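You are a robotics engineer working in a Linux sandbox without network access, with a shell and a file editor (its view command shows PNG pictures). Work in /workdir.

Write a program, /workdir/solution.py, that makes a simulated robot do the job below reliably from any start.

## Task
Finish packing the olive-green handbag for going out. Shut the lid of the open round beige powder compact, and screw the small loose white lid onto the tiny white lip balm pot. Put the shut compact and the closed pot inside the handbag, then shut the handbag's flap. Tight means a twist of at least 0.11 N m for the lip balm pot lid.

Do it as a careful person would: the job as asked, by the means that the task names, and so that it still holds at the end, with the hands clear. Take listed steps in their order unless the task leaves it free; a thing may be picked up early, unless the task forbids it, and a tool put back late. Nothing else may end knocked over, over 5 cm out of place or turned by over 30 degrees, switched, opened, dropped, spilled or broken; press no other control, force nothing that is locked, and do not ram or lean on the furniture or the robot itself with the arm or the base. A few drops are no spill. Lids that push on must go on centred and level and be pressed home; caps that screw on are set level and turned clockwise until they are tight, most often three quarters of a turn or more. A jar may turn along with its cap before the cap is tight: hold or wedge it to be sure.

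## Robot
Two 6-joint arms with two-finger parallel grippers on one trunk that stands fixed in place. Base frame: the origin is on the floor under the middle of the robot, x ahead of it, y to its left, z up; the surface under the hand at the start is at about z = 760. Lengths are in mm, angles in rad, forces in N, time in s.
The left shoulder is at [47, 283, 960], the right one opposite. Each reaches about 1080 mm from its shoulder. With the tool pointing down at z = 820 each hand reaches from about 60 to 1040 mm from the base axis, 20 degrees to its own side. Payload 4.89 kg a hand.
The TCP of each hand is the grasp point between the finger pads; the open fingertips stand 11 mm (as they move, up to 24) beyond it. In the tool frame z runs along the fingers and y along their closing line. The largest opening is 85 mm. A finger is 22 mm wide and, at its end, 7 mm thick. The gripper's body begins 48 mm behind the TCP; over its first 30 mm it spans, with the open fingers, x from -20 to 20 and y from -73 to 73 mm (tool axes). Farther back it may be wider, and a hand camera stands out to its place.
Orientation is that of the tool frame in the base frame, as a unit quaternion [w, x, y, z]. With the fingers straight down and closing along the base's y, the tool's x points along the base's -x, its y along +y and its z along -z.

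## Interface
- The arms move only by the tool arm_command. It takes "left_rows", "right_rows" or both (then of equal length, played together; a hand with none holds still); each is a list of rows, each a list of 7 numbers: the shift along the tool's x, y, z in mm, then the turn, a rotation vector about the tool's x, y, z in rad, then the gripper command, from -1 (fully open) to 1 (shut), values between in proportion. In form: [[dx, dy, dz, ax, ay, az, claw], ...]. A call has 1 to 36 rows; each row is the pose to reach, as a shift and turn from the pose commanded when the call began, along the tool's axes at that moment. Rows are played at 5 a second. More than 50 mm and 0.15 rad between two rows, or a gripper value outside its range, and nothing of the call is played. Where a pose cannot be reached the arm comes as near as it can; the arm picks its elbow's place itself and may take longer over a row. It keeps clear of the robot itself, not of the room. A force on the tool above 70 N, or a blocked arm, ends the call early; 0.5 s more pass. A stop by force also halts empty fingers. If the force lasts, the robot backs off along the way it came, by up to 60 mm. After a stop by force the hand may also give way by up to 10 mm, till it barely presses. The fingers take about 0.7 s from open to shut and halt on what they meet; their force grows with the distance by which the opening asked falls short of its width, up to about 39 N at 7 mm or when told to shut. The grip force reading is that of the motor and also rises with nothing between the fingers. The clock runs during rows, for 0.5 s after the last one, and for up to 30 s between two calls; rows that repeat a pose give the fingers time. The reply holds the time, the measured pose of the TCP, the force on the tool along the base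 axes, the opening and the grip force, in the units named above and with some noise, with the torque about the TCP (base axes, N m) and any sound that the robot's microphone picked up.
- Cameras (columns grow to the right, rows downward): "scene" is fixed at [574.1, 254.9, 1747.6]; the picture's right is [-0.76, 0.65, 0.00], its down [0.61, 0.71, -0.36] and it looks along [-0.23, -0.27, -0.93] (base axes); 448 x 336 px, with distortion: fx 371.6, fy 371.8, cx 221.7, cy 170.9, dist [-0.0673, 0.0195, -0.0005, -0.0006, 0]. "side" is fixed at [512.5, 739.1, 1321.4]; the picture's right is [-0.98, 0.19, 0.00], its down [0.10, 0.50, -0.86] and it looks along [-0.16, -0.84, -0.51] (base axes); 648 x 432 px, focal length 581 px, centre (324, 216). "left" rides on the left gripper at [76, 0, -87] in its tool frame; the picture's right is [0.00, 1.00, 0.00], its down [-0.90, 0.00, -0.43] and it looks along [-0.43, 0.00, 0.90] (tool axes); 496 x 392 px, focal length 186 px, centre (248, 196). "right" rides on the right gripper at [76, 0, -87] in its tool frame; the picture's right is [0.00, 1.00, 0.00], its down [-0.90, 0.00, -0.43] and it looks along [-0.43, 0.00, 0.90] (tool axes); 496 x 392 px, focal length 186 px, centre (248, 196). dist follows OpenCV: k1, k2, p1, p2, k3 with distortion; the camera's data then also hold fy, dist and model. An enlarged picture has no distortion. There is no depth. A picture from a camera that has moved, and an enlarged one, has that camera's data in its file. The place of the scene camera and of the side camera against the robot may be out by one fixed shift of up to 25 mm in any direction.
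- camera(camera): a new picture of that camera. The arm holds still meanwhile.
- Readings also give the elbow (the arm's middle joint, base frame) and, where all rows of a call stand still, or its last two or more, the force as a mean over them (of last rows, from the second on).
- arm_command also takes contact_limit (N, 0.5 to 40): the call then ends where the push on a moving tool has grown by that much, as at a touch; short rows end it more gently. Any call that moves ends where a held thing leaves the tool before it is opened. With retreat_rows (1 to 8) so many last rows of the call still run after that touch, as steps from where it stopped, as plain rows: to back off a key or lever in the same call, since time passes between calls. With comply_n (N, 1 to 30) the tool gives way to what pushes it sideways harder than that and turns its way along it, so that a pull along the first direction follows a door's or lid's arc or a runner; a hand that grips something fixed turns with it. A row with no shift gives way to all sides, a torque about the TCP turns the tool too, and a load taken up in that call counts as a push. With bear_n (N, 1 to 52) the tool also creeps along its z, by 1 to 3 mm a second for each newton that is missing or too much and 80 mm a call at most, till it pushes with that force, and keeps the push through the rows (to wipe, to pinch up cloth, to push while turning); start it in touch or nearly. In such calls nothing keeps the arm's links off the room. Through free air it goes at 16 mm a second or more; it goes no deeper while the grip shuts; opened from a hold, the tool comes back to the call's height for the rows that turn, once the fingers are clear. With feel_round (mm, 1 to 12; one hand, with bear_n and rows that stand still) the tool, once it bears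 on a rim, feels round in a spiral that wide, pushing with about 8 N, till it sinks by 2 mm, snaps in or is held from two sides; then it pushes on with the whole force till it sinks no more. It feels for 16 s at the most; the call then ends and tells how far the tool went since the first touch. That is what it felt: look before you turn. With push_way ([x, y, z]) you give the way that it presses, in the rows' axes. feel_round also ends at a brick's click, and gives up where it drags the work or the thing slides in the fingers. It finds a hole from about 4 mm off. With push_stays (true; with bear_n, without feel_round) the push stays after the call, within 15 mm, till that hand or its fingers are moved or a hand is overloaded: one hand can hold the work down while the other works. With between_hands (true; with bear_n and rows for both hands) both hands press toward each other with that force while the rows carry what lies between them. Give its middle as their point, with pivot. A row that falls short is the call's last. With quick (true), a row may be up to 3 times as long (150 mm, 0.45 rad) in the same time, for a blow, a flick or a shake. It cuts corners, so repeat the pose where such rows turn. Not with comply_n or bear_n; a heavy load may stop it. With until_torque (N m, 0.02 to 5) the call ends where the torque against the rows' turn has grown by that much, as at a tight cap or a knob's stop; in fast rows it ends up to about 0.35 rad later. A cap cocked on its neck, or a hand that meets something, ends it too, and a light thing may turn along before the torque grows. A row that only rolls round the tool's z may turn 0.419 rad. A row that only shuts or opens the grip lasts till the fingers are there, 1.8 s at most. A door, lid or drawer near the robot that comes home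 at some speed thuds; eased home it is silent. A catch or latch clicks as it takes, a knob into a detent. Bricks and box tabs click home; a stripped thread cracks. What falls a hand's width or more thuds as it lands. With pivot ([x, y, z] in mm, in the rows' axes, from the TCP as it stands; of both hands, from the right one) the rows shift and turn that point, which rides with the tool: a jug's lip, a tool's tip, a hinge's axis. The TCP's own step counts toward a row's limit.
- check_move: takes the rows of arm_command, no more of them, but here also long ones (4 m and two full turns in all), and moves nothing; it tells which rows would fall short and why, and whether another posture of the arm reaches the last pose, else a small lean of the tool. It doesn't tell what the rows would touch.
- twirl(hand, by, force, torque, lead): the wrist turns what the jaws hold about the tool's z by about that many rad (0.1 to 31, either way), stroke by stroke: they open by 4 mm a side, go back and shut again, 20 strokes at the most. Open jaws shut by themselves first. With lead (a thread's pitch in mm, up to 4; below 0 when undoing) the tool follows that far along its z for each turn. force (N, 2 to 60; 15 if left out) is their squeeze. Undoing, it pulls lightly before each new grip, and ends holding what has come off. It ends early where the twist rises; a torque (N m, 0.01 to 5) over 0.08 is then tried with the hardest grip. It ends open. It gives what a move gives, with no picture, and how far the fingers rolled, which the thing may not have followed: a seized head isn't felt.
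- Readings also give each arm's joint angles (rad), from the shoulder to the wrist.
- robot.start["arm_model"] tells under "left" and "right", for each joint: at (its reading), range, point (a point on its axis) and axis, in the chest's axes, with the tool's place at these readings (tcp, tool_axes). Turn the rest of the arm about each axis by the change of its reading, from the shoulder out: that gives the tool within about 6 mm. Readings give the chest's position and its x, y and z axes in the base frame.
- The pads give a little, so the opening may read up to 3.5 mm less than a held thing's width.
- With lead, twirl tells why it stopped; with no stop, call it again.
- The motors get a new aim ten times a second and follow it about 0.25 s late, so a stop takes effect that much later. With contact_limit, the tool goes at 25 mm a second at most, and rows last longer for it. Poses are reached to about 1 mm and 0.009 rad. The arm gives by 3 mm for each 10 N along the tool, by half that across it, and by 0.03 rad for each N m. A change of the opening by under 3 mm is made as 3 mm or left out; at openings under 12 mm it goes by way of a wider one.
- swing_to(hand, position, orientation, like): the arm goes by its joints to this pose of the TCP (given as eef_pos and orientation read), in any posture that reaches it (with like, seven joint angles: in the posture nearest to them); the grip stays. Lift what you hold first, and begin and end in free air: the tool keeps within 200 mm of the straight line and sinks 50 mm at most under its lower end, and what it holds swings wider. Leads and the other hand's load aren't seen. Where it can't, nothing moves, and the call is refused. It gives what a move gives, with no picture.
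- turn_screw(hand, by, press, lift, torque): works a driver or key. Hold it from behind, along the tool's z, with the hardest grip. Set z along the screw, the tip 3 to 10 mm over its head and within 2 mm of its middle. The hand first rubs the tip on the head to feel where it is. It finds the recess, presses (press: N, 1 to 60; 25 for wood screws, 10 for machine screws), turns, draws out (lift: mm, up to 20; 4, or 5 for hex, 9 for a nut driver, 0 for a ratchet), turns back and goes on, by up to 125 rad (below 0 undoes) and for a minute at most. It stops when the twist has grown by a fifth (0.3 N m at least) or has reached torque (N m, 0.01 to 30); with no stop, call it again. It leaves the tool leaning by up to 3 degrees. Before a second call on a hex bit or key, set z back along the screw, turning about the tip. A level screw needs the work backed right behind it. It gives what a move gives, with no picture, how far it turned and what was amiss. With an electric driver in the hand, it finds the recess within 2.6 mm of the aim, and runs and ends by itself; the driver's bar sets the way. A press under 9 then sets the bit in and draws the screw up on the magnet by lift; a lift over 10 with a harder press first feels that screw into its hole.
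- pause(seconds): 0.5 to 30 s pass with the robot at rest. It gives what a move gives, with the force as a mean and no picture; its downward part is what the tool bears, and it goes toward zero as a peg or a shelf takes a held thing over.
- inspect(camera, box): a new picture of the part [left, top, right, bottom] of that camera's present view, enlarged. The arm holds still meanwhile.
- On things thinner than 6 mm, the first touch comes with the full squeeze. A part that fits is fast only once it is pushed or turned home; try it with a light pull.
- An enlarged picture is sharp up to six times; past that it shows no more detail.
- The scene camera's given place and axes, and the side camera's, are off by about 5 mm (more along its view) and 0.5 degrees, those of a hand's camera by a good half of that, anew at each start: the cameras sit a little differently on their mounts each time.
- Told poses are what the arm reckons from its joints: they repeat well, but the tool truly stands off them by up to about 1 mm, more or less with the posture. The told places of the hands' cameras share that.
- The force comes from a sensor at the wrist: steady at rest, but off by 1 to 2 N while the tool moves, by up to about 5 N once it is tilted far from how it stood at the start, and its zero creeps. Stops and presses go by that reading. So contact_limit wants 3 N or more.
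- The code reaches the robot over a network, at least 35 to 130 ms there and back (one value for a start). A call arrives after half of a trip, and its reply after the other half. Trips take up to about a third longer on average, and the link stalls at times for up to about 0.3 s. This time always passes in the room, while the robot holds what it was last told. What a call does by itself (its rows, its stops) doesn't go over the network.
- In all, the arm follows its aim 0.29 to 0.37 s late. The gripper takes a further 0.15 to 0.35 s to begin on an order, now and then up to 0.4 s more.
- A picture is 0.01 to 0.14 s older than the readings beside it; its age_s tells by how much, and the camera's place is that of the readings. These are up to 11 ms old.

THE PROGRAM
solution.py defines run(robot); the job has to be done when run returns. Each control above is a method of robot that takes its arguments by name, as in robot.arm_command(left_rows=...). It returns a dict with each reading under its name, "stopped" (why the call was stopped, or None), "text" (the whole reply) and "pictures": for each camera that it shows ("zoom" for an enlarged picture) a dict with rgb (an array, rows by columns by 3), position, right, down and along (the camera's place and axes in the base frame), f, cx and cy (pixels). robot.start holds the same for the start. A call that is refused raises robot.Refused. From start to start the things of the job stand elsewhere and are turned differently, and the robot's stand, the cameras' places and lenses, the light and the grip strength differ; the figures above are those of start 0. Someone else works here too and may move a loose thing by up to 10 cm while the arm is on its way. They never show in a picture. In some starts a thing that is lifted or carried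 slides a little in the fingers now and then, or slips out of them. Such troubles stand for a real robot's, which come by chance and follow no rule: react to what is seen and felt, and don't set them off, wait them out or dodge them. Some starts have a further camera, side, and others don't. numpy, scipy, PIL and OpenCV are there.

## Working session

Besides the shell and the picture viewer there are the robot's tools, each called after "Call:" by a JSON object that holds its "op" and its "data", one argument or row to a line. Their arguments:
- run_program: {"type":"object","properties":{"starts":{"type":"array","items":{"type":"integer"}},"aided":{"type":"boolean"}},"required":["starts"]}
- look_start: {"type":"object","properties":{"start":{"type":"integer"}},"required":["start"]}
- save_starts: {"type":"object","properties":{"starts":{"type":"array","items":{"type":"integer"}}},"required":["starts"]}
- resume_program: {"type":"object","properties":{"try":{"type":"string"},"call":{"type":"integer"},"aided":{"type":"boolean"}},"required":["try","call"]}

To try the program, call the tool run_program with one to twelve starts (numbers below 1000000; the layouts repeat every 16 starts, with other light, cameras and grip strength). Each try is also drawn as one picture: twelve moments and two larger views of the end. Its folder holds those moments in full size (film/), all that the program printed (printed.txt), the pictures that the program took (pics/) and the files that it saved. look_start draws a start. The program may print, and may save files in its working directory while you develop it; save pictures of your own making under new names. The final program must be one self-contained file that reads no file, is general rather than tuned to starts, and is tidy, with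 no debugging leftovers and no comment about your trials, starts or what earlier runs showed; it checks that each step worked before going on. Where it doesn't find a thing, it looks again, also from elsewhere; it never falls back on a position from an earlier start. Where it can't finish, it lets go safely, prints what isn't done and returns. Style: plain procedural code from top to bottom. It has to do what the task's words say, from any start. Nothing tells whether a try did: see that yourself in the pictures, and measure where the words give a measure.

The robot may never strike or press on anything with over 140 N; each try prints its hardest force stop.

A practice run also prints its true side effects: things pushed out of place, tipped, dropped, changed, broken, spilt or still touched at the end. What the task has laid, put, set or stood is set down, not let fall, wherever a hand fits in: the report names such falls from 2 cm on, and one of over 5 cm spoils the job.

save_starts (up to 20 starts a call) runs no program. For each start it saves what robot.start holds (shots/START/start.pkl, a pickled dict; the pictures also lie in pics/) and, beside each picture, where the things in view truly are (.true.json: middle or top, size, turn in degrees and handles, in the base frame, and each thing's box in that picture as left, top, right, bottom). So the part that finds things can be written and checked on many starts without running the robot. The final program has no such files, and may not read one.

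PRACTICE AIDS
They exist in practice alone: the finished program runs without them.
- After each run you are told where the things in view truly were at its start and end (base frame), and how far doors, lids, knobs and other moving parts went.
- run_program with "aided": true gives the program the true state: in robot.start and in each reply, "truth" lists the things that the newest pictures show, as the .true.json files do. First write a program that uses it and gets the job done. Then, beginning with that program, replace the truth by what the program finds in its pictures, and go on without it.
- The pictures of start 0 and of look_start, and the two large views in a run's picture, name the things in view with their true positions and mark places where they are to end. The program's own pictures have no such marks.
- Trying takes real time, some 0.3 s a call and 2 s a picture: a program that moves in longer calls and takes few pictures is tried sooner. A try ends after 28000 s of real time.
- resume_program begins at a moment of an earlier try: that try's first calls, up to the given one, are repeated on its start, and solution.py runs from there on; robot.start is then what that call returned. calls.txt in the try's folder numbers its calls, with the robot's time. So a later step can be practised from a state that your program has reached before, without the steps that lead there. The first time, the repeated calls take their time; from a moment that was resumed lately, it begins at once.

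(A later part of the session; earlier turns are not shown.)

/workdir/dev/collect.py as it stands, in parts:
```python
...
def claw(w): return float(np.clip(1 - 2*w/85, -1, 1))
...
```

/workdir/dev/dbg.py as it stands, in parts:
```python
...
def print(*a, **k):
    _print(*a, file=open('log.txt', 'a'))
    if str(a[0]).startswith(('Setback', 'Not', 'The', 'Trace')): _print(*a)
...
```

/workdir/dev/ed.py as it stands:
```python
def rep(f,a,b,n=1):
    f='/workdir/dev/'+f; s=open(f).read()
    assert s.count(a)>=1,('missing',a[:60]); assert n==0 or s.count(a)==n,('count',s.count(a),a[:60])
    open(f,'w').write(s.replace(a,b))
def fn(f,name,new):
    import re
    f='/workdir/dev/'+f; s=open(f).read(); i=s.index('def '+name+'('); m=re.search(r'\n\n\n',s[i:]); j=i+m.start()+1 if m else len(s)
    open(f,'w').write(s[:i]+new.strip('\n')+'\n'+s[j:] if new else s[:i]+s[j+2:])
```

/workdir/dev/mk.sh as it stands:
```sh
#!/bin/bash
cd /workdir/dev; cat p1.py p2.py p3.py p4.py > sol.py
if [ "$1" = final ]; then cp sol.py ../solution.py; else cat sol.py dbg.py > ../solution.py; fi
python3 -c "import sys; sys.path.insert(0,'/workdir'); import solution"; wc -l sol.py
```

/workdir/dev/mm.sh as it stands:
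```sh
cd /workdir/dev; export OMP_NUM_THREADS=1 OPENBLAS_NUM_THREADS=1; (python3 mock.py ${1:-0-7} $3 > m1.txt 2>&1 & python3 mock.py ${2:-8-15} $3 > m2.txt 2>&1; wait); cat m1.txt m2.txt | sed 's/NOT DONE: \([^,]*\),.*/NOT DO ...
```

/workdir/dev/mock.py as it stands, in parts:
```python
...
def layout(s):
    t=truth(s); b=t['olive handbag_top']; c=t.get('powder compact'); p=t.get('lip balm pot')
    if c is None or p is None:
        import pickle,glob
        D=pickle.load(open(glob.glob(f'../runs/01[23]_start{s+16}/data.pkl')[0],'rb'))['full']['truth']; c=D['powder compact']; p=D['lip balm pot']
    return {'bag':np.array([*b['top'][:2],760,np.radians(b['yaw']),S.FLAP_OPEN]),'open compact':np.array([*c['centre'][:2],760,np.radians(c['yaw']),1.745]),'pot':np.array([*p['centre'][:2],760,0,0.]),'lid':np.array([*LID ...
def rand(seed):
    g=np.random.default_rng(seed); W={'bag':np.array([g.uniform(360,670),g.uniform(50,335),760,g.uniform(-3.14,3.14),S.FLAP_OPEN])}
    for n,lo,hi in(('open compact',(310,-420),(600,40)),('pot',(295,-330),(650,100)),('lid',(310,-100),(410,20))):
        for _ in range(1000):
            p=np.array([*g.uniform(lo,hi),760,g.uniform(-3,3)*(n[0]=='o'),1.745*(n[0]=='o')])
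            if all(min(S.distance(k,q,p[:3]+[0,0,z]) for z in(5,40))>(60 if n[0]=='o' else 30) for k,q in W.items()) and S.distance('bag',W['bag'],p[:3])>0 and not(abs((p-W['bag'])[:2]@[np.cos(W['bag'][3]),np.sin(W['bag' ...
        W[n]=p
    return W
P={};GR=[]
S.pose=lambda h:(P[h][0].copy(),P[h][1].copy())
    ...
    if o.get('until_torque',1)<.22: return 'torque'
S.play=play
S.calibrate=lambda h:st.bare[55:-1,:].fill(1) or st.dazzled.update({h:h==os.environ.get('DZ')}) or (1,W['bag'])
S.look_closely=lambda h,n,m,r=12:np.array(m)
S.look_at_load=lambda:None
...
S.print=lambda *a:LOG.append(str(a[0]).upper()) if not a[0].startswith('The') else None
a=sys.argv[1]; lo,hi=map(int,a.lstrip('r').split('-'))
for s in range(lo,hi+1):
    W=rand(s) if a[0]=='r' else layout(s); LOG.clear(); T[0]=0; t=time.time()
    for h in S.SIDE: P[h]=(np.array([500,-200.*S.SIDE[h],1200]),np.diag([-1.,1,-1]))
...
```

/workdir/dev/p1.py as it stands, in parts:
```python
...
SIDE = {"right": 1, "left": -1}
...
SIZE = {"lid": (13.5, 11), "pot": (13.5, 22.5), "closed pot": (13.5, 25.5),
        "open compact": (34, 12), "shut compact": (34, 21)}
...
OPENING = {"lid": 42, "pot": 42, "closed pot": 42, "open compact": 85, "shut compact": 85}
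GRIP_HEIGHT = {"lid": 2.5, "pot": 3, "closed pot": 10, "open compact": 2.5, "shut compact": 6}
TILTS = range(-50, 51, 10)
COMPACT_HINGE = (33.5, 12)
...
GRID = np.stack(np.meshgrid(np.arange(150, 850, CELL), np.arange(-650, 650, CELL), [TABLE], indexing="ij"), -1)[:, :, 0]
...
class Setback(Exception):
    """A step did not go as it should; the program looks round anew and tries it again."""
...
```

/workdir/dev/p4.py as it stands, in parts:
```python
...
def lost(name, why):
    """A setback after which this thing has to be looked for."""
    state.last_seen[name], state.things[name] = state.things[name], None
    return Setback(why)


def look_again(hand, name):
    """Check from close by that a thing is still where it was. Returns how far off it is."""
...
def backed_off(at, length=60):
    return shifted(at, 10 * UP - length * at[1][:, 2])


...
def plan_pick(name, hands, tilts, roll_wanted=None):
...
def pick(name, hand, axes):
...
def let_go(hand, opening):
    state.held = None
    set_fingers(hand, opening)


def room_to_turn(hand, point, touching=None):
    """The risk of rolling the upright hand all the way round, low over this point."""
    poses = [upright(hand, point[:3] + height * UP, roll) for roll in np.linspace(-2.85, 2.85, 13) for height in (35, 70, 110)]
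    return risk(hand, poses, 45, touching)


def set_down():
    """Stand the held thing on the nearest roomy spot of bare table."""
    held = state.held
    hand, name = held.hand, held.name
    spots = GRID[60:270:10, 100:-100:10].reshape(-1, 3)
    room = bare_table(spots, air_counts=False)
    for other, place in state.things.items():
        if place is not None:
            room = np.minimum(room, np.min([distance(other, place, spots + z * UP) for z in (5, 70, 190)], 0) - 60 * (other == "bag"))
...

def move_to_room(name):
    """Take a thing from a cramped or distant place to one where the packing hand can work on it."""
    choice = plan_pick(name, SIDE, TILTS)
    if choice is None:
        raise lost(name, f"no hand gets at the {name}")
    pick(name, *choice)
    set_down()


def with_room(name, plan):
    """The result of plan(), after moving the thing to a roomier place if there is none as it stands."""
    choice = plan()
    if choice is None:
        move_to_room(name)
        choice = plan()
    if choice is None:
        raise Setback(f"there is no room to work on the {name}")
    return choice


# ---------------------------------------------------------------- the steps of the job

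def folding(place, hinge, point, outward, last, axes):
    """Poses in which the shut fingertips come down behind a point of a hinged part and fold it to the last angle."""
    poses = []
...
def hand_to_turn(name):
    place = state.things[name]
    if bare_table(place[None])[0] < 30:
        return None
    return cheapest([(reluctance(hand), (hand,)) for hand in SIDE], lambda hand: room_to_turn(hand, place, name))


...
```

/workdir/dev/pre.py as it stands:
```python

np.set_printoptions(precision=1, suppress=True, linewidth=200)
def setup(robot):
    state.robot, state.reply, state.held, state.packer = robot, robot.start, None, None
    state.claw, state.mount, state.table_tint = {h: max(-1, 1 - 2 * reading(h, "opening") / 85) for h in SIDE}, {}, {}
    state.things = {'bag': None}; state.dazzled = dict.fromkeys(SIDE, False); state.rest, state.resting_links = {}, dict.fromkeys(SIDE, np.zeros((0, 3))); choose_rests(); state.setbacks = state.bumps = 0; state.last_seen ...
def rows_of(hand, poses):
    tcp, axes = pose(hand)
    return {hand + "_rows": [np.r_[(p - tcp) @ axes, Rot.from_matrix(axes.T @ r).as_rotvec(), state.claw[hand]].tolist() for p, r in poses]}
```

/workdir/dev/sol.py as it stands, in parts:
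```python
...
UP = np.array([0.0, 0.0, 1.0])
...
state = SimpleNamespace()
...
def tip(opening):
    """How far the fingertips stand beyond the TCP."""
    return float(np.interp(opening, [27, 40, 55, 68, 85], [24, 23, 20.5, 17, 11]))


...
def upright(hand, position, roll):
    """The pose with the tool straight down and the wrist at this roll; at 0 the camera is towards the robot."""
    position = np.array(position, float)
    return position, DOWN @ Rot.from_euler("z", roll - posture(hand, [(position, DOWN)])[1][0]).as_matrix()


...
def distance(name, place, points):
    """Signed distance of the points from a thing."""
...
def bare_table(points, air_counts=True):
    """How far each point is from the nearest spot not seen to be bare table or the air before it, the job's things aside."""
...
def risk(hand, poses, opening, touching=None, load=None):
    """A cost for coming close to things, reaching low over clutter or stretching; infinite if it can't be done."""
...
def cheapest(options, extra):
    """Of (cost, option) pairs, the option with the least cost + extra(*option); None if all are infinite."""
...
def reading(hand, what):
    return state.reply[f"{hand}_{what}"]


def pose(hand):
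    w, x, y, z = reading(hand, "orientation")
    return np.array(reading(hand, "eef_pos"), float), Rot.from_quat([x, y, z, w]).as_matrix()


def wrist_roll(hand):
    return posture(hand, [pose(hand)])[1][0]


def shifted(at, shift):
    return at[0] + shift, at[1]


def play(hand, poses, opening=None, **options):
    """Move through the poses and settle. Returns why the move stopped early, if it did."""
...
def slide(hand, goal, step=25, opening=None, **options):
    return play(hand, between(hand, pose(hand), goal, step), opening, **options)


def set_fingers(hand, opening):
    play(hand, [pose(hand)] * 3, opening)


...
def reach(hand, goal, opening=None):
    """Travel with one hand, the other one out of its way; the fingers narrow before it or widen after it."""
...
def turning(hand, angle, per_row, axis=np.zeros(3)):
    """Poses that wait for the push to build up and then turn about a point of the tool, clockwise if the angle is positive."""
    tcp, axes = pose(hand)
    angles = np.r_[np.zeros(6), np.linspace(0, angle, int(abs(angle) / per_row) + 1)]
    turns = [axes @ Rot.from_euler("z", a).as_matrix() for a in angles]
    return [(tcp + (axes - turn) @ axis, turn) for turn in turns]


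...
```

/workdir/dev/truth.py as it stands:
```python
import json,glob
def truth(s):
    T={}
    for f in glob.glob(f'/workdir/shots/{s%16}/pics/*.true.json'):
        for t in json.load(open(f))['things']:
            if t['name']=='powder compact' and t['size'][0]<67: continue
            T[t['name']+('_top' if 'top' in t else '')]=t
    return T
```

Call:
{"op": "resume_program", "data": {
  "try": "038_start91",
  "call": 73,
  "aided": true
}}

```text
start 91: the program ran to its end; ended at 179 s after 13 calls; force stops 0; side effects: none; picture: runs/039_start91/film.png
truly, at the start (base frame, mm): beige compact lid middle [325.0, -12.0, 804.0], turned to 100.1 degrees (shut 0.0, open 120.0); lip balm pot middle [313.0, -242.0, 771.0], turned 12.0 degrees; olive handbag top [526.0, 161.0, 766.0], turned 81.0 degrees; powder compact middle [338.0, 30.0, 766.0], turned 162.0 degrees; olive handbag flap middle [425.0, 177.0, 951.0], turned to 150.0 degrees (shut 0.0, open 150.0); olive handbag middle [526.0, 161.0, 830.0], turned 81.0 degrees; index card middle [565.0, 340.0, 760.0], turned -180.0 degrees; kitchen scale tare button middle [524.0, 455.0, 779.0], slid to -0.0 (shut 0.0, open 2.0)
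truly, at the end (base frame, mm): beige compact lid middle [411.0, -90.0, 777.0], turned to -0.0 degrees (shut 0.0, open 120.0); lip balm pot middle [319.0, -239.0, 771.0], turned -84.0 degrees; olive handbag top [526.0, 161.0, 766.0], turned 81.0 degrees; powder compact middle [411.0, -90.0, 766.0], turned 162.0 degrees; olive handbag flap middle [425.0, 177.0, 951.0], turned to 150.0 degrees (shut 0.0, open 150.0); lip balm pot lid middle [319.0, -239.0, 781.0], turned 58.0 degrees; makeup brush middle [520.0, -440.0, 776.0], turned 94.0 degrees; nude eyeshadow palette lid middle [610.0, -190.0, 771.0], turned to -0.0 degrees (shut 0.0, open 120.0); nude eyeshadow palette middle [610.0, -190.0, 764.0], turned -98.0 degrees; makeup brush middle [585.0, -440.0, 776.0], turned 87.0 degrees; highlighter box middle [590.0, -80.0, 764.0], turned -48.0 degrees; thin bangle middle [645.0, -295.0, 762.0], turned 120.0 degrees; binder clip lever middle [674.0, -81.0, 768.0], turned to -0.0 degrees (shut 0.0, open 41.0); binder clip middle [675.0, -83.0, 764.0], turned -170.0 degrees; pink compact lid middle [690.0, -385.0, 777.0], turned to -0.0 degrees (shut 0.0, open 120.0); powder compact middle [690.0, -385.0, 766.0], turned -95.0 degrees
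truly, parts that move: beige compact lid turns from 0 (shut) to 120 (open) degrees: 100.1 at the start, -0 to 100.2 on the way, -0 at the end; olive handbag flap turns from 0 (shut) to 150 (open) degrees: 150 at the start, 150 to 150 on the way, 150 at the end; kitchen scale tare button slides from 0 (shut) to 2 (open) mm: -0 at the start, -0 to -0 on the way, -0 at the end; nude eyeshadow palette lid turns from 0 (shut) to 120 (open) degrees: -0 at the start, -0 to -0 on the way, -0 at the end; binder clip lever turns from 0 (shut) to 41 (open) degrees: -0 at the start, -0 to -0 on the way, -0 at the end; rose eyeshadow palette lid turns from 0 (shut) to 120 (open) degrees: -0 at the start, -0 to -0 on the way, -0 at the end; pink compact lid turns from 0 (shut) to 120 (open) degrees: -0 at the start, -0 to -0 on the way, -0 at the end
0 [ 314.8 -241.3  810. ] [-0.6, 0.2, 10.4] -0.01 9.9 0.51 
press [ 315.7 -241.3  807.1] [-0.7, -1.1, 21.2] -0.01 21.6 0.5 
press [ 316.  -241.4  808.9] [-2.5, -0.2, 38.6] -0.01 8.4 0.5 
press [ 316.4 -241.   808.8] [-1.8, -1.5, 41.4] -0.01 8.4 0.5 
press [ 317.2 -240.8  808.6] [-3.2, -0.1, 44.6] -0.02 8.7 0.5 
press [ 317.6 -240.7  808.6] [-2.2, 0.0, 44.3] -0.02 8.7 0.5 
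turn [ 317.7 -240.5  808.6] [-2.0, 0.4, 44.7] -0.02 8.7 0.7 
turn [ 317.8 -240.3  808.5] [-0.3, -0.6, 44.7] 0.01 8.7 0.91 
turn [ 317.6 -240.7  808.5] [0.0, 1.6, 44.3] -0.02 8.7 1.1 
turn [ 317.5 -241.1  808.3] [-0.4, 1.5, 44.8] 0.01 8.7 1.3 
back [ 317.9 -240.6  808.3] [-0.1, -0.8, 44.6] -0.03 8.7 1.29 
turn [ 318.2 -240.2  809.9] [-0.3, 0.5, 4.4] -0.02 6.9 1.31 stopped in row 4 (right hand): the torque grew by the amount asked; th
up [ 317.5 -240.4  878. ] [-0.4, 0.9, -0.1] -0.01 9.6 1.31 
[('lip balm pot', [319.0, -239.0, 771.0], -84.0), ('lip balm pot lid', [319.0, -239.0, 781.0], 58.0)]
```

```bash
cd /workdir/dev; for d in ../runs/037_* ../runs/038_* ../runs/032_*; do echo -n "${d: -2}: "; sed -n '/===== tighten/,/===== pack_c/p' $d/log.txt | grep '^#' | tail -8 | sed -E "s/.* o ([0-9.]+).*/\1/" | tr '\n' ' '; echo; done | paste - - ; sed -n '/===== tighten/,/===== pack_c/p' ../runs/038_start91/log.txt | sed -E "s/ +/ /g" | cut -c1-130 | head -8
```

```text
76: 9.7 9.7 9.7 9.7 9.7 8.0 6.1 8.0 	77: 8.2 8.6 8.2 8.6 8.6 9.8 8.2 8.6 
78: 8.1 8.1 8.1 8.1 8.1 9.7 8.1 8.1 	79: 9.9 9.9 9.9 9.9 9.9 11.6 8.4 7.5 
80: 10.0 10.0 10.0 10.0 10.0 10.0 8.9 8.1 	81: 9.6 9.6 9.6 9.6 9.6 8.7 8.1 8.4 
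82: 8.0 8.0 8.0 8.0 8.0 9.2 8.0 8.0 	83: 9.7 9.7 9.7 9.7 9.7 9.7 8.4 7.9 
84: 9.5 9.5 9.5 9.5 9.5 8.8 8.5 8.5 	85: 9.6 9.6 9.6 9.6 9.6 8.8 8.4 8.4 
87: 8.0 8.0 8.0 8.0 8.0 8.7 8.4 8.0 	88: 9.6 9.6 9.6 9.6 9.6 9.2 7.0 9.6 
86: 	89: 7.9 7.9 7.9 7.9 7.9 8.3 7.9 7.9 
90: 8.1 8.1 8.1 8.1 8.1 8.9 8.1 8.1 	91: 9.9 9.9 9.9 9.9 9.9 8.4 7.5 8.1 
92: 10.0 10.0 10.0 10.0 10.0 9.6 8.8 8.4 	93: 9.6 9.6 9.6 9.6 9.6 7.6 6.8 8.8 
94: 9.6 9.6 9.6 9.6 9.6 9.6 9.2 9.2 	95: 8.0 8.0 8.0 8.0 8.0 9.2 8.0 8.0 
96: 9.5 9.5 9.5 9.5 9.5 9.5 8.5 8.8 	97: 9.6 9.6 9.6 9.6 9.6 8.8 8.1 8.1 
98: 9.8 9.8 9.8 9.8 9.8 10.9 9.0 8.2 	99: 9.6 9.6 9.6 9.6 9.6 11.5 9.1 8.9 
64: 8.1 8.1 8.1 8.1 8.1 8.7 8.1 8.1 	65: 9.8 9.8 9.8 9.8 9.8 10.9 8.6 9.0 
66: 9.9 9.9 9.9 9.9 9.9 12.5 8.8 8.3 	67: 10.0 10.0 10.0 10.0 10.0 9.2 8.3 8.3 
68: 9.7 9.7 9.7 9.7 10.1 11.5 8.3 7.9 	69: 
70: 9.6 9.6 9.6 9.6 9.6 10.0 8.9 9.2 	71: 9.5 9.5 9.5 9.5 9.5 9.2 8.5 8.5 
72: 9.7 9.7 9.7 9.7 9.7 9.1 8.4 8.4 	73: 9.7 9.7 9.7 9.7 9.7 9.7 8.8 9.9 
74: 9.7 9.7 9.7 9.7 9.7 8.8 7.9 8.4 	75: 9.6 9.6 9.6 9.6 9.6 8.9 7.9 8.4 
===== tighten_lid {'bag': '[526. 160.8 760. 80.7 150. ]', 'shut compact': '[410.8 -89.7 760. 0. 0. ]', 'closed pot': '[ 313.2 -241
 hand_to_turn (closed pot) -> (right) 0.0s
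#68 t142 r 3 ([ 313.4 -241.5 854.1] R(yaw-142 tilt0)) F [0.0, 0.2, -0.4] Mz -0.02 o 9.9 
#69 t148 r 20 ([ 313.4 -241.7 854.3] R(yaw-19 tilt0)) F [0.0, 1.1, 0.0] Mz -0.02 o 9.9 
 rec closed pot ((0.54 [ 314.4 -241.8 760. 0. 0. ]))
 look_closely (right closed pot [ 313.2 -241.8 760. 0. 0. ] 0.34) -> [ 314.4 -241.8 760. 0. 0. ] 0.1s
#71 t149 r 2 ([ 314.2 -242.6 819.4] R(yaw-18 tilt0)) F [-0.3, 0.8, 0.5] Mz 0.0 o 9.9 
#72 t150 r 1 ([ 314.2 -241.5 812.5] R(yaw-19 tilt0)) F [0.1, 1.0, 0.0] Mz -0.01 o 9.9 
```

```bash
cd /workdir/dev; cat sol.py pre.py > ../solution.py; cat >> ../solution.py <<'E'
def run(robot):
    setup(robot); h='right'; state.claw[h]=1-2*9/85
    def show(t):
        r=state.reply; print(t,pose(h)[0],r[h+'_contact_force'],r[h+'_moment'][2],r[h+'_opening'],r[h+'_finger_force'],round(wrist_roll(h),2),(r['stopped'] or '')[10:50])
    def ang():
        r=robot.camera(camera=h); T={t['name']:t.get('yaw') for t in r['truth'] if 'balm' in t['name']}; print(T, (T.get('lip balm pot',0)-T.get('lip balm pot lid',0))%360)
    top=pose(h)
    slide(h, shifted(top, 60*UP)); ang(); set_fingers(h,0); slide(h, top)
    play(h,[pose(h)]*4,bear_n=10); show('0')
    for i in range(3):
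        f=reading(h,'contact_force')[2]
        slide(h, shifted(pose(h), -0.25*(45-f)*UP), 2); show('press')
    for i in range(2):
        play(h, turning(h,0.4,0.03)[6:], until_torque=0.25); show('turn')
    play(h, turning(h,0.5,0.03)[6:], until_torque=0.14); show('turn')
    slide(h, shifted(pose(h), 70*UP)); ang()
E
```

```text
(no output)
```

Call:
{"op": "resume_program", "data": {
  "try": "038_start91",
  "call": 72,
  "aided": true
}}

```text
start 91: the program ran to its end; ended at 177 s after 13 calls; force stops 0; side effects: none; picture: runs/040_start91/film.png
truly, at the start (base frame, mm): beige compact lid middle [325.0, -12.0, 804.0], turned to 100.1 degrees (shut 0.0, open 120.0); lip balm pot middle [313.0, -242.0, 771.0], turned 12.0 degrees; olive handbag top [526.0, 161.0, 766.0], turned 81.0 degrees; powder compact middle [338.0, 30.0, 766.0], turned 162.0 degrees; olive handbag flap middle [425.0, 177.0, 951.0], turned to 150.0 degrees (shut 0.0, open 150.0); olive handbag middle [526.0, 161.0, 830.0], turned 81.0 degrees; index card middle [565.0, 340.0, 760.0], turned -180.0 degrees; kitchen scale tare button middle [524.0, 455.0, 779.0], slid to -0.0 (shut 0.0, open 2.0)
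truly, at the end (base frame, mm): beige compact lid middle [411.0, -90.0, 777.0], turned to -0.0 degrees (shut 0.0, open 120.0); lip balm pot middle [317.0, -241.0, 771.0], turned -86.0 degrees; olive handbag top [526.0, 161.0, 766.0], turned 81.0 degrees; powder compact middle [411.0, -90.0, 766.0], turned 162.0 degrees; olive handbag flap middle [425.0, 177.0, 951.0], turned to 150.0 degrees (shut 0.0, open 150.0); lip balm pot lid middle [317.0, -241.0, 781.0], turned 57.0 degrees; makeup brush middle [520.0, -440.0, 776.0], turned 94.0 degrees; nude eyeshadow palette lid middle [610.0, -190.0, 771.0], turned to -0.0 degrees (shut 0.0, open 120.0); nude eyeshadow palette middle [610.0, -190.0, 764.0], turned -98.0 degrees; makeup brush middle [585.0, -440.0, 776.0], turned 87.0 degrees; highlighter box middle [590.0, -80.0, 764.0], turned -48.0 degrees; thin bangle middle [645.0, -295.0, 762.0], turned 120.0 degrees; binder clip lever middle [674.0, -81.0, 768.0], turned to -0.0 degrees (shut 0.0, open 41.0); binder clip middle [675.0, -83.0, 764.0], turned -170.0 degrees; pink compact lid middle [690.0, -385.0, 777.0], turned to -0.0 degrees (shut 0.0, open 120.0); powder compact middle [690.0, -385.0, 766.0], turned -95.0 degrees
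truly, parts that move: beige compact lid turns from 0 (shut) to 120 (open) degrees: 100.1 at the start, -0 to 100.2 on the way, -0 at the end; olive handbag flap turns from 0 (shut) to 150 (open) degrees: 150 at the start, 150 to 150 on the way, 150 at the end; kitchen scale tare button slides from 0 (shut) to 2 (open) mm: -0 at the start, -0 to -0 on the way, -0 at the end; nude eyeshadow palette lid turns from 0 (shut) to 120 (open) degrees: -0 at the start, -0 to -0 on the way, -0 at the end; binder clip lever turns from 0 (shut) to 41 (open) degrees: -0 at the start, -0 to -0 on the way, -0 at the end; rose eyeshadow palette lid turns from 0 (shut) to 120 (open) degrees: -0 at the start, -0 to -0 on the way, -0 at the end; pink compact lid turns from 0 (shut) to 120 (open) degrees: -0 at the start, -0 to -0 on the way, -0 at the end
{'lip balm pot': -56.0, 'lip balm pot lid': 103.0} 201.0
0 [ 314.2 -242.5  810. ] [0.5, 1.1, 7.1] -0.01 0.0 20.2 0.5 
press [ 315.2 -242.   809.2] [-0.4, -1.0, 31.1] 0.0 0.0 20.5 0.5 
press [ 315.9 -241.7  808.8] [-7.8, 0.1, 53.8] 0.0 0.0 20.4 0.5 
press [ 316.6 -241.8  808.8] [-3.0, 0.1, 39.5] -0.01 0.0 19.8 0.5 
turn [ 316.6 -241.7  808.8] [0.3, 0.0, 35.8] -0.02 0.0 18.9 0.9 
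turn [ 316.9 -241.6  808.7] [-2.1, 1.2, 35.8] 0.01 0.0 19.8 1.31 
turn [ 317.  -241.7  809.7] [-1.0, 0.4, 5.1] -0.04 0.0 19.9 1.34  row 4 (right hand): the torque grew by 
{'lip balm pot': -86.0, 'lip balm pot lid': 57.0} 217.0
```

```bash
cd /workdir/dev; cat sol.py pre.py > ../solution.py; cat >> ../solution.py <<'E'
def run(robot):
    setup(robot); h='right'; state.claw[h]=1-2*9/85
    def show(t):
        r=state.reply; print(t,pose(h)[0],r[h+'_contact_force'][2],r[h+'_opening'],(r['stopped'] or '')[10:50])
    top=pose(h)
    for o in 0,0,0,9,9:
        slide(h, shifted(top, 20*UP)); set_fingers(h,o); slide(h, top)
        play(h,[pose(h)]*4,bear_n=10)
        play(h, turning(h,0.3,0.03), bear_n=44, until_torque=0.25); show(o)
        play(h, turning(h,0.3,0.03), bear_n=48, until_torque=0.16); show(o)
        slide(h, shifted(pose(h), 30*UP)); top=(np.r_[pose(h)[0][:2],top[0][2]],top[1])
    robot.inspect(camera=h,box=[0,0,50,40])
E
```

```text
(no output)
```

Call:
{"op": "resume_program", "data": {
  "try": "038_start91",
  "call": 72
}}

```text
start 91: the program ran to its end; ended at 227 s after 36 calls; force stops 4, the hardest at 70 N; side effects: none; picture: runs/041_start91/film.png
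truly, at the start (base frame, mm): beige compact lid middle [325.0, -12.0, 804.0], turned to 100.1 degrees (shut 0.0, open 120.0); lip balm pot middle [313.0, -242.0, 771.0], turned 12.0 degrees; olive handbag top [526.0, 161.0, 766.0], turned 81.0 degrees; powder compact middle [338.0, 30.0, 766.0], turned 162.0 degrees; olive handbag flap middle [425.0, 177.0, 951.0], turned to 150.0 degrees (shut 0.0, open 150.0); olive handbag middle [526.0, 161.0, 830.0], turned 81.0 degrees; index card middle [565.0, 340.0, 760.0], turned -180.0 degrees; kitchen scale tare button middle [524.0, 455.0, 779.0], slid to -0.0 (shut 0.0, open 2.0)
truly, at the end (base frame, mm): beige compact lid middle [411.0, -90.0, 777.0], turned to -0.0 degrees (shut 0.0, open 120.0); lip balm pot middle [328.0, -240.0, 771.0], turned -104.0 degrees; olive handbag top [526.0, 161.0, 766.0], turned 81.0 degrees; powder compact middle [411.0, -90.0, 766.0], turned 162.0 degrees; olive handbag flap middle [425.0, 177.0, 951.0], turned to 150.0 degrees (shut 0.0, open 150.0); lip balm pot lid middle [328.0, -240.0, 781.0], turned 34.0 degrees; makeup brush middle [520.0, -440.0, 776.0], turned 94.0 degrees; nude eyeshadow palette lid middle [610.0, -190.0, 771.0], turned to -0.0 degrees (shut 0.0, open 120.0); nude eyeshadow palette middle [610.0, -190.0, 764.0], turned -98.0 degrees; highlighter box middle [590.0, -80.0, 764.0], turned -48.0 degrees; makeup brush middle [585.0, -440.0, 776.0], turned 87.0 degrees; thin bangle middle [645.0, -295.0, 762.0], turned 120.0 degrees; binder clip lever middle [674.0, -81.0, 768.0], turned to -0.0 degrees (shut 0.0, open 41.0); binder clip middle [675.0, -83.0, 764.0], turned -170.0 degrees; pink compact lid middle [690.0, -385.0, 777.0], turned to -0.0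 degrees (shut 0.0, open 120.0); powder compact middle [690.0, -385.0, 766.0], turned -95.0 degrees
truly, parts that move: beige compact lid turns from 0 (shut) to 120 (open) degrees: 100.1 at the start, -0 to 100.1 on the way, -0 at the end; olive handbag flap turns from 0 (shut) to 150 (open) degrees: 150 at the start, 150 to 150 on the way, 150 at the end; kitchen scale tare button slides from 0 (shut) to 2 (open) mm: -0 at the start, -0 to -0 on the way, -0 at the end; nude eyeshadow palette lid turns from 0 (shut) to 120 (open) degrees: -0 at the start, -0 to -0 on the way, -0 at the end; binder clip lever turns from 0 (shut) to 41 (open) degrees: -0 at the start, -0 to -0 on the way, -0 at the end; pink compact lid turns from 0 (shut) to 120 (open) degrees: -0 at the start, -0 to -0 on the way, -0 at the end
0 [ 317.4 -240.8  808.9] 44.5 0.0 
0 [ 318.  -240.6  808.9] 49.6 0.0 
0 [ 317.2 -240.9  808.7] 44.9 0.0 
0 [ 318.1 -240.5  809.9] 5.5 0.0  row 10 (right hand): the torque grew by
0 [ 319.5 -240.5  809.7] 3.4 0.0  row 8 (right hand): the force on the to
0 [ 320.8 -240.5  809.8] 4.1 0.0  row 6 (right hand): the force on the to
9 [ 323.7 -239.1  808.2] 44.5 7.5 
9 [ 324.2 -238.8  809.7] 5.3 4.8  row 10 (right hand): the torque grew by
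9 [ 325.1 -238.8  809.9] 7.0 8.1  row 6 (right hand): the force on the to
9 [ 326.6 -238.2  810. ] 4.8 8.1  row 5 (right hand): the force on the to
```

```bash
cd /workdir/dev; python3 - <<'E'
from ed import *
fn('p4.py','tighten_lid','''
def press(hand, force):
    """Lower the hand's aim bit by bit till it bears with this force, so that a hard push doesn't overshoot."""
    for _ in range(8):
        lacking = force - reading(hand, "contact_force")[2]
        if abs(lacking) < 4:
            break
        slide(hand, shifted(pose(hand), -0.19 * lacking * UP), 2)


def tighten_lid():
    """Wedge the pot against the table with the fingertips on its lid, and turn till the wrist feels the twist."""
    hand, = with_room("closed pot", lambda: hand_to_turn("closed pot"))
    top = state.things["closed pot"][:3] + (SIZE["closed pot"][1] + tip(0)) * UP
    roll = min(wrist_roll(hand), 0.5)
    reach(hand, upright(hand, top + 45 * UP, roll), 0)
    top += look_again(hand, "closed pot")
    slide(hand, upright(hand, top + 10 * UP, roll))
    slide(hand, upright(hand, top + 3 * UP, roll))
    play(hand, [pose(hand)] * 4, bear_n=10)
    if abs(pose(hand)[0][2] - top[2]) > 3:
        raise lost("closed pot", "the fingertips did not meet the lid")
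    for twist in 0.25, TIGHT:
        press(hand, 47)
        stopped = play(hand, turning(hand, 0.7, 0.03), until_torque=twist)
    height = pose(hand)[0][2]
    slide(hand, shifted(pose(hand), 60 * UP))
    if "torque" not in str(stopped) or abs(height - top[2]) > 1.8:
        raise lost("closed pot", "the lid did not come tight")
    look_again(hand, "closed pot")
''')
rep('p1.py','TILTS = range','# The twist, in N m and with a margin, that the wrist must feel at the pot\'s lid.\nTIGHT = 0.15\nTILTS = range')
fn('p4.py','set_down','''
def set_down(plan=lambda: True):
    """Stand the held thing on the nearest roomy spot of bare table, one where plan() finds a way to work on it."""
    held = state.held
    hand, name = held.hand, held.name
    spots = GRID[60:270:10, 100:-100:10].reshape(-1, 3)
    room = bare_table(spots, air_counts=False)
    for other, place in state.things.items():
        if place is not None:
            room = np.minimum(room, np.min([distance(other, place, spots + z * UP) for z in (5, 70, 190)], 0) - 60 * (other == "bag"))
    lack = np.maximum(SIZE[name][0] + 55 - room, 0)

    def standing(spot, turn):
        axes = Rot.from_euler("z", turn).as_matrix() @ held.axes
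        return np.r_[spot, held.place[3] + turn, held.place[4]], (spot - axes @ held.foot, axes)

    def extra(spot, turn):
        place, at = standing(spot, turn)
        cost = risk(hand, [at, backed_off(at)], OPENING[name], load=held)
        if cost < np.inf:
            cost += room_to_turn(state.packer, spot)
        state.things[name] = place
        workable = cost < np.inf and plan()
        del state.things[name]
        return cost if workable else np.inf

    options = [(np.linalg.norm(spot - held.place[:3]) + 15 * short + 100 * abs(turn), (spot, turn))
               for spot, short in zip(spots, lack) if short < 30 for turn in (0, 0.8, -0.8, 1.6, -1.6)]
    place, at = standing(*cheapest(options, extra) or (held.place[:3], 0))
    reach(hand, shifted(at, 60 * UP))
    slide(hand, shifted(at, 16 * UP))
    slide(hand, shifted(at, -3 * UP), 2, contact_limit=4)
    let_go(hand, OPENING[name])
    state.things[name] = place
    slide(hand, backed_off(pose(hand)))
    look_again(hand, name)
''')
fn('p4.py','move_to_room','')
fn('p4.py','with_room','''
def with_room(name, plan):
    """The result of plan(); if there is none as the thing stands, it is first taken to a roomier place."""
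    choice = plan()
    if choice is None:
        grip = plan_pick(name, SIDE, TILTS)
        if grip is None:
            raise lost(name, f"no hand gets at the {name}")
        pick(name, *grip)
        set_down(plan)
        choice = plan()
    if choice is None:
        raise Setback(f"there is no room to work on the {name}")
    return choice
''')
s=open('mock.py').read()
s=s.replace("S.play=play\n","S.play=play\nS.press=lambda h,f:None\n")
open('mock.py','w').write(s)
E
./mk.sh; time sh mm.sh
```

```text
1154 sol.py
0 left t152 cpu9 lid:l0>(312,-124,14) shut compact:l0>(606,183,23) closed pot:l0>(542,168,10)
1 left t181 cpu14 lid:l30>(490,-290,-3) lid:l0>(350,-224,14) shut compact:l0>(464,125,24) closed pot:l0>(527,88,10)
2 left t207 cpu14 open compact:l10>(390,-130,-3) lid:l10>(330,-30,-3) lid:l0>(457,-308,14) shut compact:l0>(576,137,23) closed pot:l0>(540,192,11)
3 left t175 cpu12 open compact:l30>(670,-90,-3) lid:l0>(366,-104,14) shut compact:l0>(437,143,24) closed pot:l0>(424,205,7)
4 right t157 cpu11 lid:r0>(428,-88,14) shut compact:r0>(591,122,24) closed pot:r0>(562,62,8)
5 left t153 cpu11 lid:l0>(324,-108,14) shut compact:l0>(621,226,24) closed pot:l0>(559,214,8)
6 right t185 cpu11 open compact:r0>(350,-230,-3) lid:r0>(528,-270,14) shut compact:r0>(559,122,24) closed pot:r0>(573,188,12)
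7 right t161 cpu11 lid:r0>(295,-69,14) shut compact:r0>(402,349,23) closed pot:r0>(348,314,11)
8 left t234 cpu14 lid:l20>(410,-130,-3) lid:r0>(644,-204,14) shut compact:l20>(470,-210,-3) shut compact:l0>(427,148,23) closed pot:l20>(590,-230,-3) closed pot:l0>(423,84,7)
9 right t153 cpu12 lid:r0>(378,-286,14) shut compact:r0>(576,112,23) closed pot:r0>(607,56,7)
10 right t155 cpu11 lid:r0>(423,-124,14) shut compact:r0>(432,63,23) closed pot:r0>(388,11,6)
11 right t185 cpu11 open compact:r10>(410,-90,-3) lid:r0>(313,-242,14) shut compact:r0>(522,128,23) closed pot:r0>(537,191,11)
12 left t152 cpu11 lid:l0>(362,85,14) shut compact:l0>(640,216,28) closed pot:l0>(645,148,16)
13 left t156 cpu11 lid:l0>(455,-76,14) shut compact:l0>(700,170,23) closed pot:l0>(632,180,7)
14 left t209 cpu15 open compact:r40>(370,-210,-3) lid:l20>(330,-110,-3) lid:l0>(489,-256,14) shut compact:l0>(530,120,23) closed pot:l0>(606,125,8)
15 left t243 cpu16 open compact:l30>(630,-110,-3) pot:l50>(370,-290,-3) lid:r30>(530,-230,-3) lid:l0>(370,-290,14) shut compact:l0>(396,56,23) closed pot:l0>(326,82,7)
real	1m45.389s
user	2m48.789s
sys	0m31.925s
```

```bash
cd /workdir/dev; python3 - <<'E'
s=open('mock.py').read()
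s=s.replace("P={};GR=[]","""def pert(seed):
    g=np.random.default_rng(seed); W=layout(seed%16)
    for n in 'open compact','pot','lid':
        q0=W.pop(n)
        for _ in range(1000):
            a=g.uniform(0,6.28); p=q0+np.r_[g.uniform(40,100)*np.array([np.cos(a),np.sin(a)]),0,g.uniform(-.6,.6)*(n[0]=='o'),0]
            d=(p-W['bag'])[:2]; y=W['bag'][3]
            if p[0]>260 and all(min(S.distance(k,q,p[:3]+[0,0,z]) for z in(5,40))>(55 if n[0]=='o' else 28) for k,q in W.items()) and not(abs(d@[np.cos(y),np.sin(y)])<118 and abs(d@[-np.sin(y),np.cos(y)])<48): break
        W[n]=p
    return W
P={};GR=[]""")
s=s.replace("a.lstrip('r')","a.lstrip('rp')").replace("W=rand(s) if a[0]=='r' else","W=rand(s) if a[0]=='r' else pert(s) if a[0]=='p' else")
open('mock.py','w').write(s)
E
(sh mm.sh p0-31 p32-63 q > mp.txt 2>&1 &) ; sleep 1; echo started
```

```text
started
```

Call:
{"op": "run_program", "data": {
  "starts": [86,91,88,87,81,93],
  "aided": true
}}

```text
start 86: the program ran to its end; ended at 258 s after 105 calls; force stops 0; side effects: none; picture: runs/042_start86/film.png
truly, at the start (base frame, mm): beige compact lid middle [284.0, -269.0, 804.0], turned to 100.1 degrees (shut 0.0, open 120.0); lip balm pot middle [528.0, -270.0, 771.0], turned -161.0 degrees; olive handbag top [564.0, 156.0, 766.0], turned 81.0 degrees; powder compact middle [310.0, -234.0, 766.0], turned 143.0 degrees; olive handbag flap middle [463.0, 172.0, 951.0], turned to 150.0 degrees (shut 0.0, open 150.0); olive handbag middle [564.0, 156.0, 830.0], turned 81.0 degrees
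truly, at the end (base frame, mm): beige compact lid middle [562.0, 119.0, 783.0], turned to -0.0 degrees (shut 0.0, open 120.0); lip balm pot middle [565.0, 190.0, 777.0], turned 135.0 degrees; powder compact middle [562.0, 119.0, 772.0], turned 160.0 degrees; olive handbag flap middle [586.0, 153.0, 888.0], turned to -0.0 degrees (shut 0.0, open 150.0)
truly, parts that move: beige compact lid turns from 0 (shut) to 120 (open) degrees: 100.1 at the start, -0 to 100.3 on the way, -0 at the end; olive handbag flap turns from 0 (shut) to 150 (open) degrees: 150 at the start, -0 to 150 on the way, -0 at the end; nude eyeshadow palette lid turns from 0 (shut) to 120 (open) degrees: -0 at the start, -0 to -0 on the way, -0 at the end; binder clip lever turns from 0 (shut) to 41 (open) degrees: -0 at the start, -0 to -0 on the way, -0 at the end; pink compact lid turns from 0 (shut) to 120 (open) degrees: -0 at the start, -0 to -0 on the way, -0 at the end; rose eyeshadow palette lid turns from 0 (shut) to 120 (open) degrees: -0 at the start, -0 to -0 on the way, -0 at the end; kitchen scale tare button slides from 0 (shut) to 2 (open) mm: -0 at the start, -0 to -0 on the way, -0 at the end; water spray bottle trigger turns from 0 (shut) to 20 (open) degrees: -0 at the start, -0 to -0 on the way, -0 at the end
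The handbag is packed and shut.

start 91: the program ran to its end; ended at 291 s after 117 calls; force stops 1, the hardest at 70 N; side effects: none; picture: runs/042_start91/film.png
truly, at the start (base frame, mm): beige compact lid middle [325.0, -12.0, 804.0], turned to 100.1 degrees (shut 0.0, open 120.0); lip balm pot middle [313.0, -242.0, 771.0], turned 12.0 degrees; olive handbag top [526.0, 161.0, 766.0], turned 81.0 degrees; powder compact middle [338.0, 30.0, 766.0], turned 162.0 degrees; olive handbag flap middle [425.0, 177.0, 951.0], turned to 150.0 degrees (shut 0.0, open 150.0); olive handbag middle [526.0, 161.0, 830.0], turned 81.0 degrees; index card middle [565.0, 340.0, 760.0], turned -180.0 degrees; kitchen scale tare button middle [524.0, 455.0, 779.0], slid to -0.0 (shut 0.0, open 2.0)
truly, at the end (base frame, mm): beige compact lid middle [520.0, 131.0, 783.0], turned to -0.0 degrees (shut 0.0, open 120.0); lip balm pot middle [525.0, 193.0, 777.0], turned -43.0 degrees; olive handbag top [526.0, 161.0, 766.0], turned 81.0 degrees; powder compact middle [520.0, 131.0, 772.0], turned 173.0 degrees; olive handbag flap middle [548.0, 158.0, 888.0], turned to -0.0 degrees (shut 0.0, open 150.0)
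truly, parts that move: beige compact lid turns from 0 (shut) to 120 (open) degrees: 100.1 at the start, -0 to 100.3 on the way, -0 at the end; olive handbag flap turns from 0 (shut) to 150 (open) degrees: 150 at the start, -0 to 150 on the way, -0 at the end; kitchen scale tare button slides from 0 (shut) to 2 (open) mm: -0 at the start, -0 to -0 on the way, -0 at the end; nude eyeshadow palette lid turns from 0 (shut) to 120 (open) degrees: -0 at the start, -0 to -0 on the way, -0 at the end; binder clip lever turns from 0 (shut) to 41 (open) degrees: -0 at the start, -0 to -0 on the way, -0 at the end; rose eyeshadow palette lid turns from 0 (shut) to 120 (open) degrees: -0 at the start, -0 to -0 on the way, -0 at the end; pink compact lid turns from 0 (shut) to 120 (open) degrees: -0 at the start, -0 to -0 on the way, -0 at the end
Setback: the open compact is not where it was
The handbag is packed and shut.

start 88: the program ran to its end; ended at 287 s after 126 calls; force stops 0; side effects: none; picture: runs/042_start88/film.png
truly, at the start (base frame, mm): beige compact lid middle [578.0, -121.0, 804.0], turned to 100.1 degrees (shut 0.0, open 120.0); lip balm pot middle [644.0, -204.0, 771.0], turned -82.0 degrees; olive handbag top [437.0, 118.0, 766.0], turned -79.0 degrees; powder compact middle [587.0, -78.0, 766.0], turned 168.0 degrees; olive handbag flap middle [537.0, 138.0, 951.0], turned to 150.0 degrees (shut 0.0, open 150.0); olive handbag middle [437.0, 118.0, 830.0], turned -79.0 degrees; makeup brush middle [620.0, -440.0, 776.0], turned 94.0 degrees
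truly, at the end (base frame, mm): beige compact lid middle [421.0, 152.0, 783.0], turned to -0.0 degrees (shut 0.0, open 120.0); lip balm pot middle [430.0, 76.0, 777.0], turned -149.0 degrees; olive handbag top [434.0, 117.0, 766.0], turned -78.0 degrees; powder compact middle [421.0, 152.0, 772.0], turned 125.0 degrees; olive handbag flap middle [413.0, 113.0, 888.0], turned to -0.0 degrees (shut 0.0, open 150.0)
truly, parts that move: beige compact lid turns from 0 (shut) to 120 (open) degrees: 100.1 at the start, -0 to 100.1 on the way, -0 at the end; olive handbag flap turns from 0 (shut) to 150 (open) degrees: 150 at the start, -0 to 150 on the way, -0 at the end; nude eyeshadow palette lid turns from 0 (shut) to 120 (open) degrees: -0 at the start, -0 to -0 on the way, -0 at the end; binder clip lever turns from 0 (shut) to 41 (open) degrees: -0 at the start, -0 to -0 on the way, -0 at the end; rose eyeshadow palette lid turns from 0 (shut) to 120 (open) degrees: -0 at the start, -0 to -0 on the way, -0 at the end; pink compact lid turns from 0 (shut) to 120 (open) degrees: -0 at the start, -0 to -0 on the way, -0 at the end; kitchen scale tare button slides from 0 (shut) to 2 (open) mm: -0 at the start, -0 to -0 on the way, -0 at the end
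Setback: the hand met something on the way to the pot
The handbag is packed and shut.

start 87: the program ran to its end; ended at 222 s after 93 calls; force stops 0; side effects: none; picture: runs/042_start87/film.png
truly, at the start (base frame, mm): beige compact lid middle [504.0, -79.0, 804.0], turned to 100.1 degrees (shut 0.0, open 120.0); lip balm pot middle [295.0, -69.0, 771.0], turned 98.0 degrees; olive handbag top [372.0, 334.0, 766.0], turned 32.0 degrees; powder compact middle [525.0, -41.0, 766.0], turned 151.0 degrees; olive handbag flap middle [318.0, 421.0, 951.0], turned to 150.0 degrees (shut 0.0, open 150.0); desk fan vanes middle [929.0, 530.0, 1025.0], turned to -0.0 degrees (shut 0.0, open 180.0); kitchen scale tare button middle [574.0, 505.0, 779.0], slid to -0.0 (shut 0.0, open 2.0); lip balm pot lid middle [360.0, 10.0, 765.0], turned 90.0 degrees; index card middle [615.0, 390.0, 760.0], turned -180.0 degrees; kitchen scale middle [660.0, 560.0, 769.0], turned -90.0 degrees; olive handbag middle [372.0, 334.0, 830.0], turned 32.0 degrees; highlighter box middle [640.0, -30.0, 764.0], turned -48.0 degrees
truly, at the end (base frame, mm): beige compact lid middle [344.0, 315.0, 783.0], turned to -0.0 degrees (shut 0.0, open 120.0); lip balm pot middle [414.0, 347.0, 777.0], turned 19.0 degrees; olive handbag top [373.0, 335.0, 766.0], turned 31.0 degrees; powder compact middle [344.0, 315.0, 772.0], turned -173.0 degrees; olive handbag flap middle [384.0, 316.0, 888.0], turned to -0.0 degrees (shut 0.0, open 150.0)
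truly, parts that move: beige compact lid turns from 0 (shut) to 120 (open) degrees: 100.1 at the start, -0 to 100.1 on the way, -0 at the end; olive handbag flap turns from 0 (shut) to 150 (open) degrees: 150 at the start, -0 to 150 on the way, -0 at the end; desk fan vanes turns from 0 (shut) to 180 (open) degrees: -0 at the start, -0 to -0 on the way, -0 at the end; kitchen scale tare button slides from 0 (shut) to 2 (open) mm: -0 at the start, -0 to -0 on the way, -0 at the end; nude eyeshadow palette lid turns from 0 (shut) to 120 (open) degrees: -0 at the start, -0 to -0 on the way, -0 at the end; binder clip lever turns from 0 (shut) to 41 (open) degrees: -0 at the start, -0 to -0 on the way, -0 at the end; rose eyeshadow palette lid turns from 0 (shut) to 120 (open) degrees: -0 at the start, -0 to -0 on the way, -0 at the end
The handbag is packed and shut.

start 81: the program ran to its end; ended at 350 s after 139 calls; force stops 0; side effects: none; picture: runs/042_start81/film.png
truly, at the start (base frame, mm): beige compact lid middle [405.0, -445.0, 804.0], turned to 100.1 degrees (shut 0.0, open 120.0); lip balm pot middle [350.0, -224.0, 771.0], turned -94.0 degrees; olive handbag top [490.0, 107.0, 766.0], turned 145.0 degrees; powder compact middle [403.0, -401.0, 766.0], turned -178.0 degrees; olive handbag flap middle [432.0, 23.0, 951.0], turned to 150.0 degrees (shut 0.0, open 150.0); makeup brush middle [570.0, -490.0, 776.0], turned 94.0 degrees; olive handbag middle [490.0, 107.0, 830.0], turned 145.0 degrees; makeup brush middle [635.0, -490.0, 776.0], turned 87.0 degrees; soft handbag middle [631.0, -750.0, 823.0]
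truly, at the end (base frame, mm): beige compact lid middle [462.0, 133.0, 783.0], turned to -0.0 degrees (shut 0.0, open 120.0); lip balm pot middle [533.0, 112.0, 780.0], turned -125.0 degrees; powder compact middle [462.0, 133.0, 772.0], turned -176.0 degrees; olive handbag flap middle [502.0, 125.0, 888.0], turned to -0.0 degrees (shut 0.0, open 150.0)
truly, parts that move: beige compact lid turns from 0 (shut) to 120 (open) degrees: 100.1 at the start, -0 to 100.1 on the way, -0 at the end; olive handbag flap turns from 0 (shut) to 150 (open) degrees: 150 at the start, -0 to 150 on the way, -0 at the end; pink compact lid turns from 0 (shut) to 120 (open) degrees: -0 at the start, -0 to -0 on the way, -0 at the end; nude eyeshadow palette lid turns from 0 (shut) to 120 (open) degrees: -0 at the start, -0 to -0 on the way, -0 at the end; rose eyeshadow palette lid turns from 0 (shut) to 120 (open) degrees: -0 at the start, -0 to -0 on the way, -0 at the end; binder clip lever turns from 0 (shut) to 41 (open) degrees: -0 at the start, -0 to -0 on the way, -0 at the end
Setback: the closed pot slipped out of the fingers
The handbag is packed and shut.

start 93: the program ran to its end; ended at 223 s after 94 calls; force stops 0; side effects: none; picture: runs/042_start93/film.png
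truly, at the start (base frame, mm): beige compact lid middle [529.0, -331.0, 804.0], turned to 100.1 degrees (shut 0.0, open 120.0); lip balm pot middle [455.0, -76.0, 771.0], turned 177.0 degrees; olive handbag top [669.0, 167.0, 766.0], turned -176.0 degrees; powder compact middle [500.0, -298.0, 766.0], turned -139.0 degrees; olive handbag flap middle [675.0, 65.0, 951.0], turned to 150.0 degrees (shut 0.0, open 150.0); makeup brush middle [620.0, -440.0, 776.0], turned 94.0 degrees; makeup brush middle [685.0, -440.0, 776.0], turned 87.0 degrees; pink compact lid middle [790.0, -385.0, 777.0], turned to -0.0 degrees (shut 0.0, open 120.0); powder compact middle [790.0, -385.0, 766.0], turned -95.0 degrees; thin bangle middle [745.0, -295.0, 762.0], turned 120.0 degrees; lipstick cap middle [877.0, -343.0, 814.0], turned -90.0 degrees; lipstick cap middle [885.0, -385.0, 814.0], turned -90.0 degrees; lipstick cap middle [885.0, -301.0, 814.0], turned -90.0 degrees; soft handbag middle [681.0, -700.0, 823.0]
truly, at the end (base frame, mm): beige compact lid middle [635.0, 162.0, 783.0], turned to -0.0 degrees (shut 0.0, open 120.0); lip balm pot middle [703.0, 189.0, 777.0], turned 122.0 degrees; olive handbag top [669.0, 167.0, 766.0], turned -177.0 degrees; powder compact middle [635.0, 162.0, 772.0], turned -146.0 degrees; olive handbag flap middle [668.0, 189.0, 888.0], turned to -0.0 degrees (shut 0.0, open 150.0)
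truly, parts that move: beige compact lid turns from 0 (shut) to 120 (open) degrees: 100.1 at the start, -0 to 100.1 on the way, -0 at the end; olive handbag flap turns from 0 (shut) to 150 (open) degrees: 150 at the start, -0 to 150 on the way, -0 at the end; pink compact lid turns from 0 (shut) to 120 (open) degrees: -0 at the start, -0 to -0 on the way, -0 at the end; desk fan vanes turns from 0 (shut) to 180 (open) degrees: -0 at the start, -0 to -0 on the way, -0 at the end; nude eyeshadow palette lid turns from 0 (shut) to 120 (open) degrees: -0 at the start, -0 to -0 on the way, -0 at the end; binder clip lever turns from 0 (shut) to 41 (open) degrees: -0 at the start, -0 to -0 on the way, -0 at the end; rose eyeshadow palette lid turns from 0 (shut) to 120 (open) degrees: -0 at the start, -0 to -0 on the way, -0 at the end; kitchen scale tare button slides from 0 (shut) to 2 (open) mm: -0 at the start, -0 to -0 on the way, -0 at the end
The handbag is packed and shut.
```

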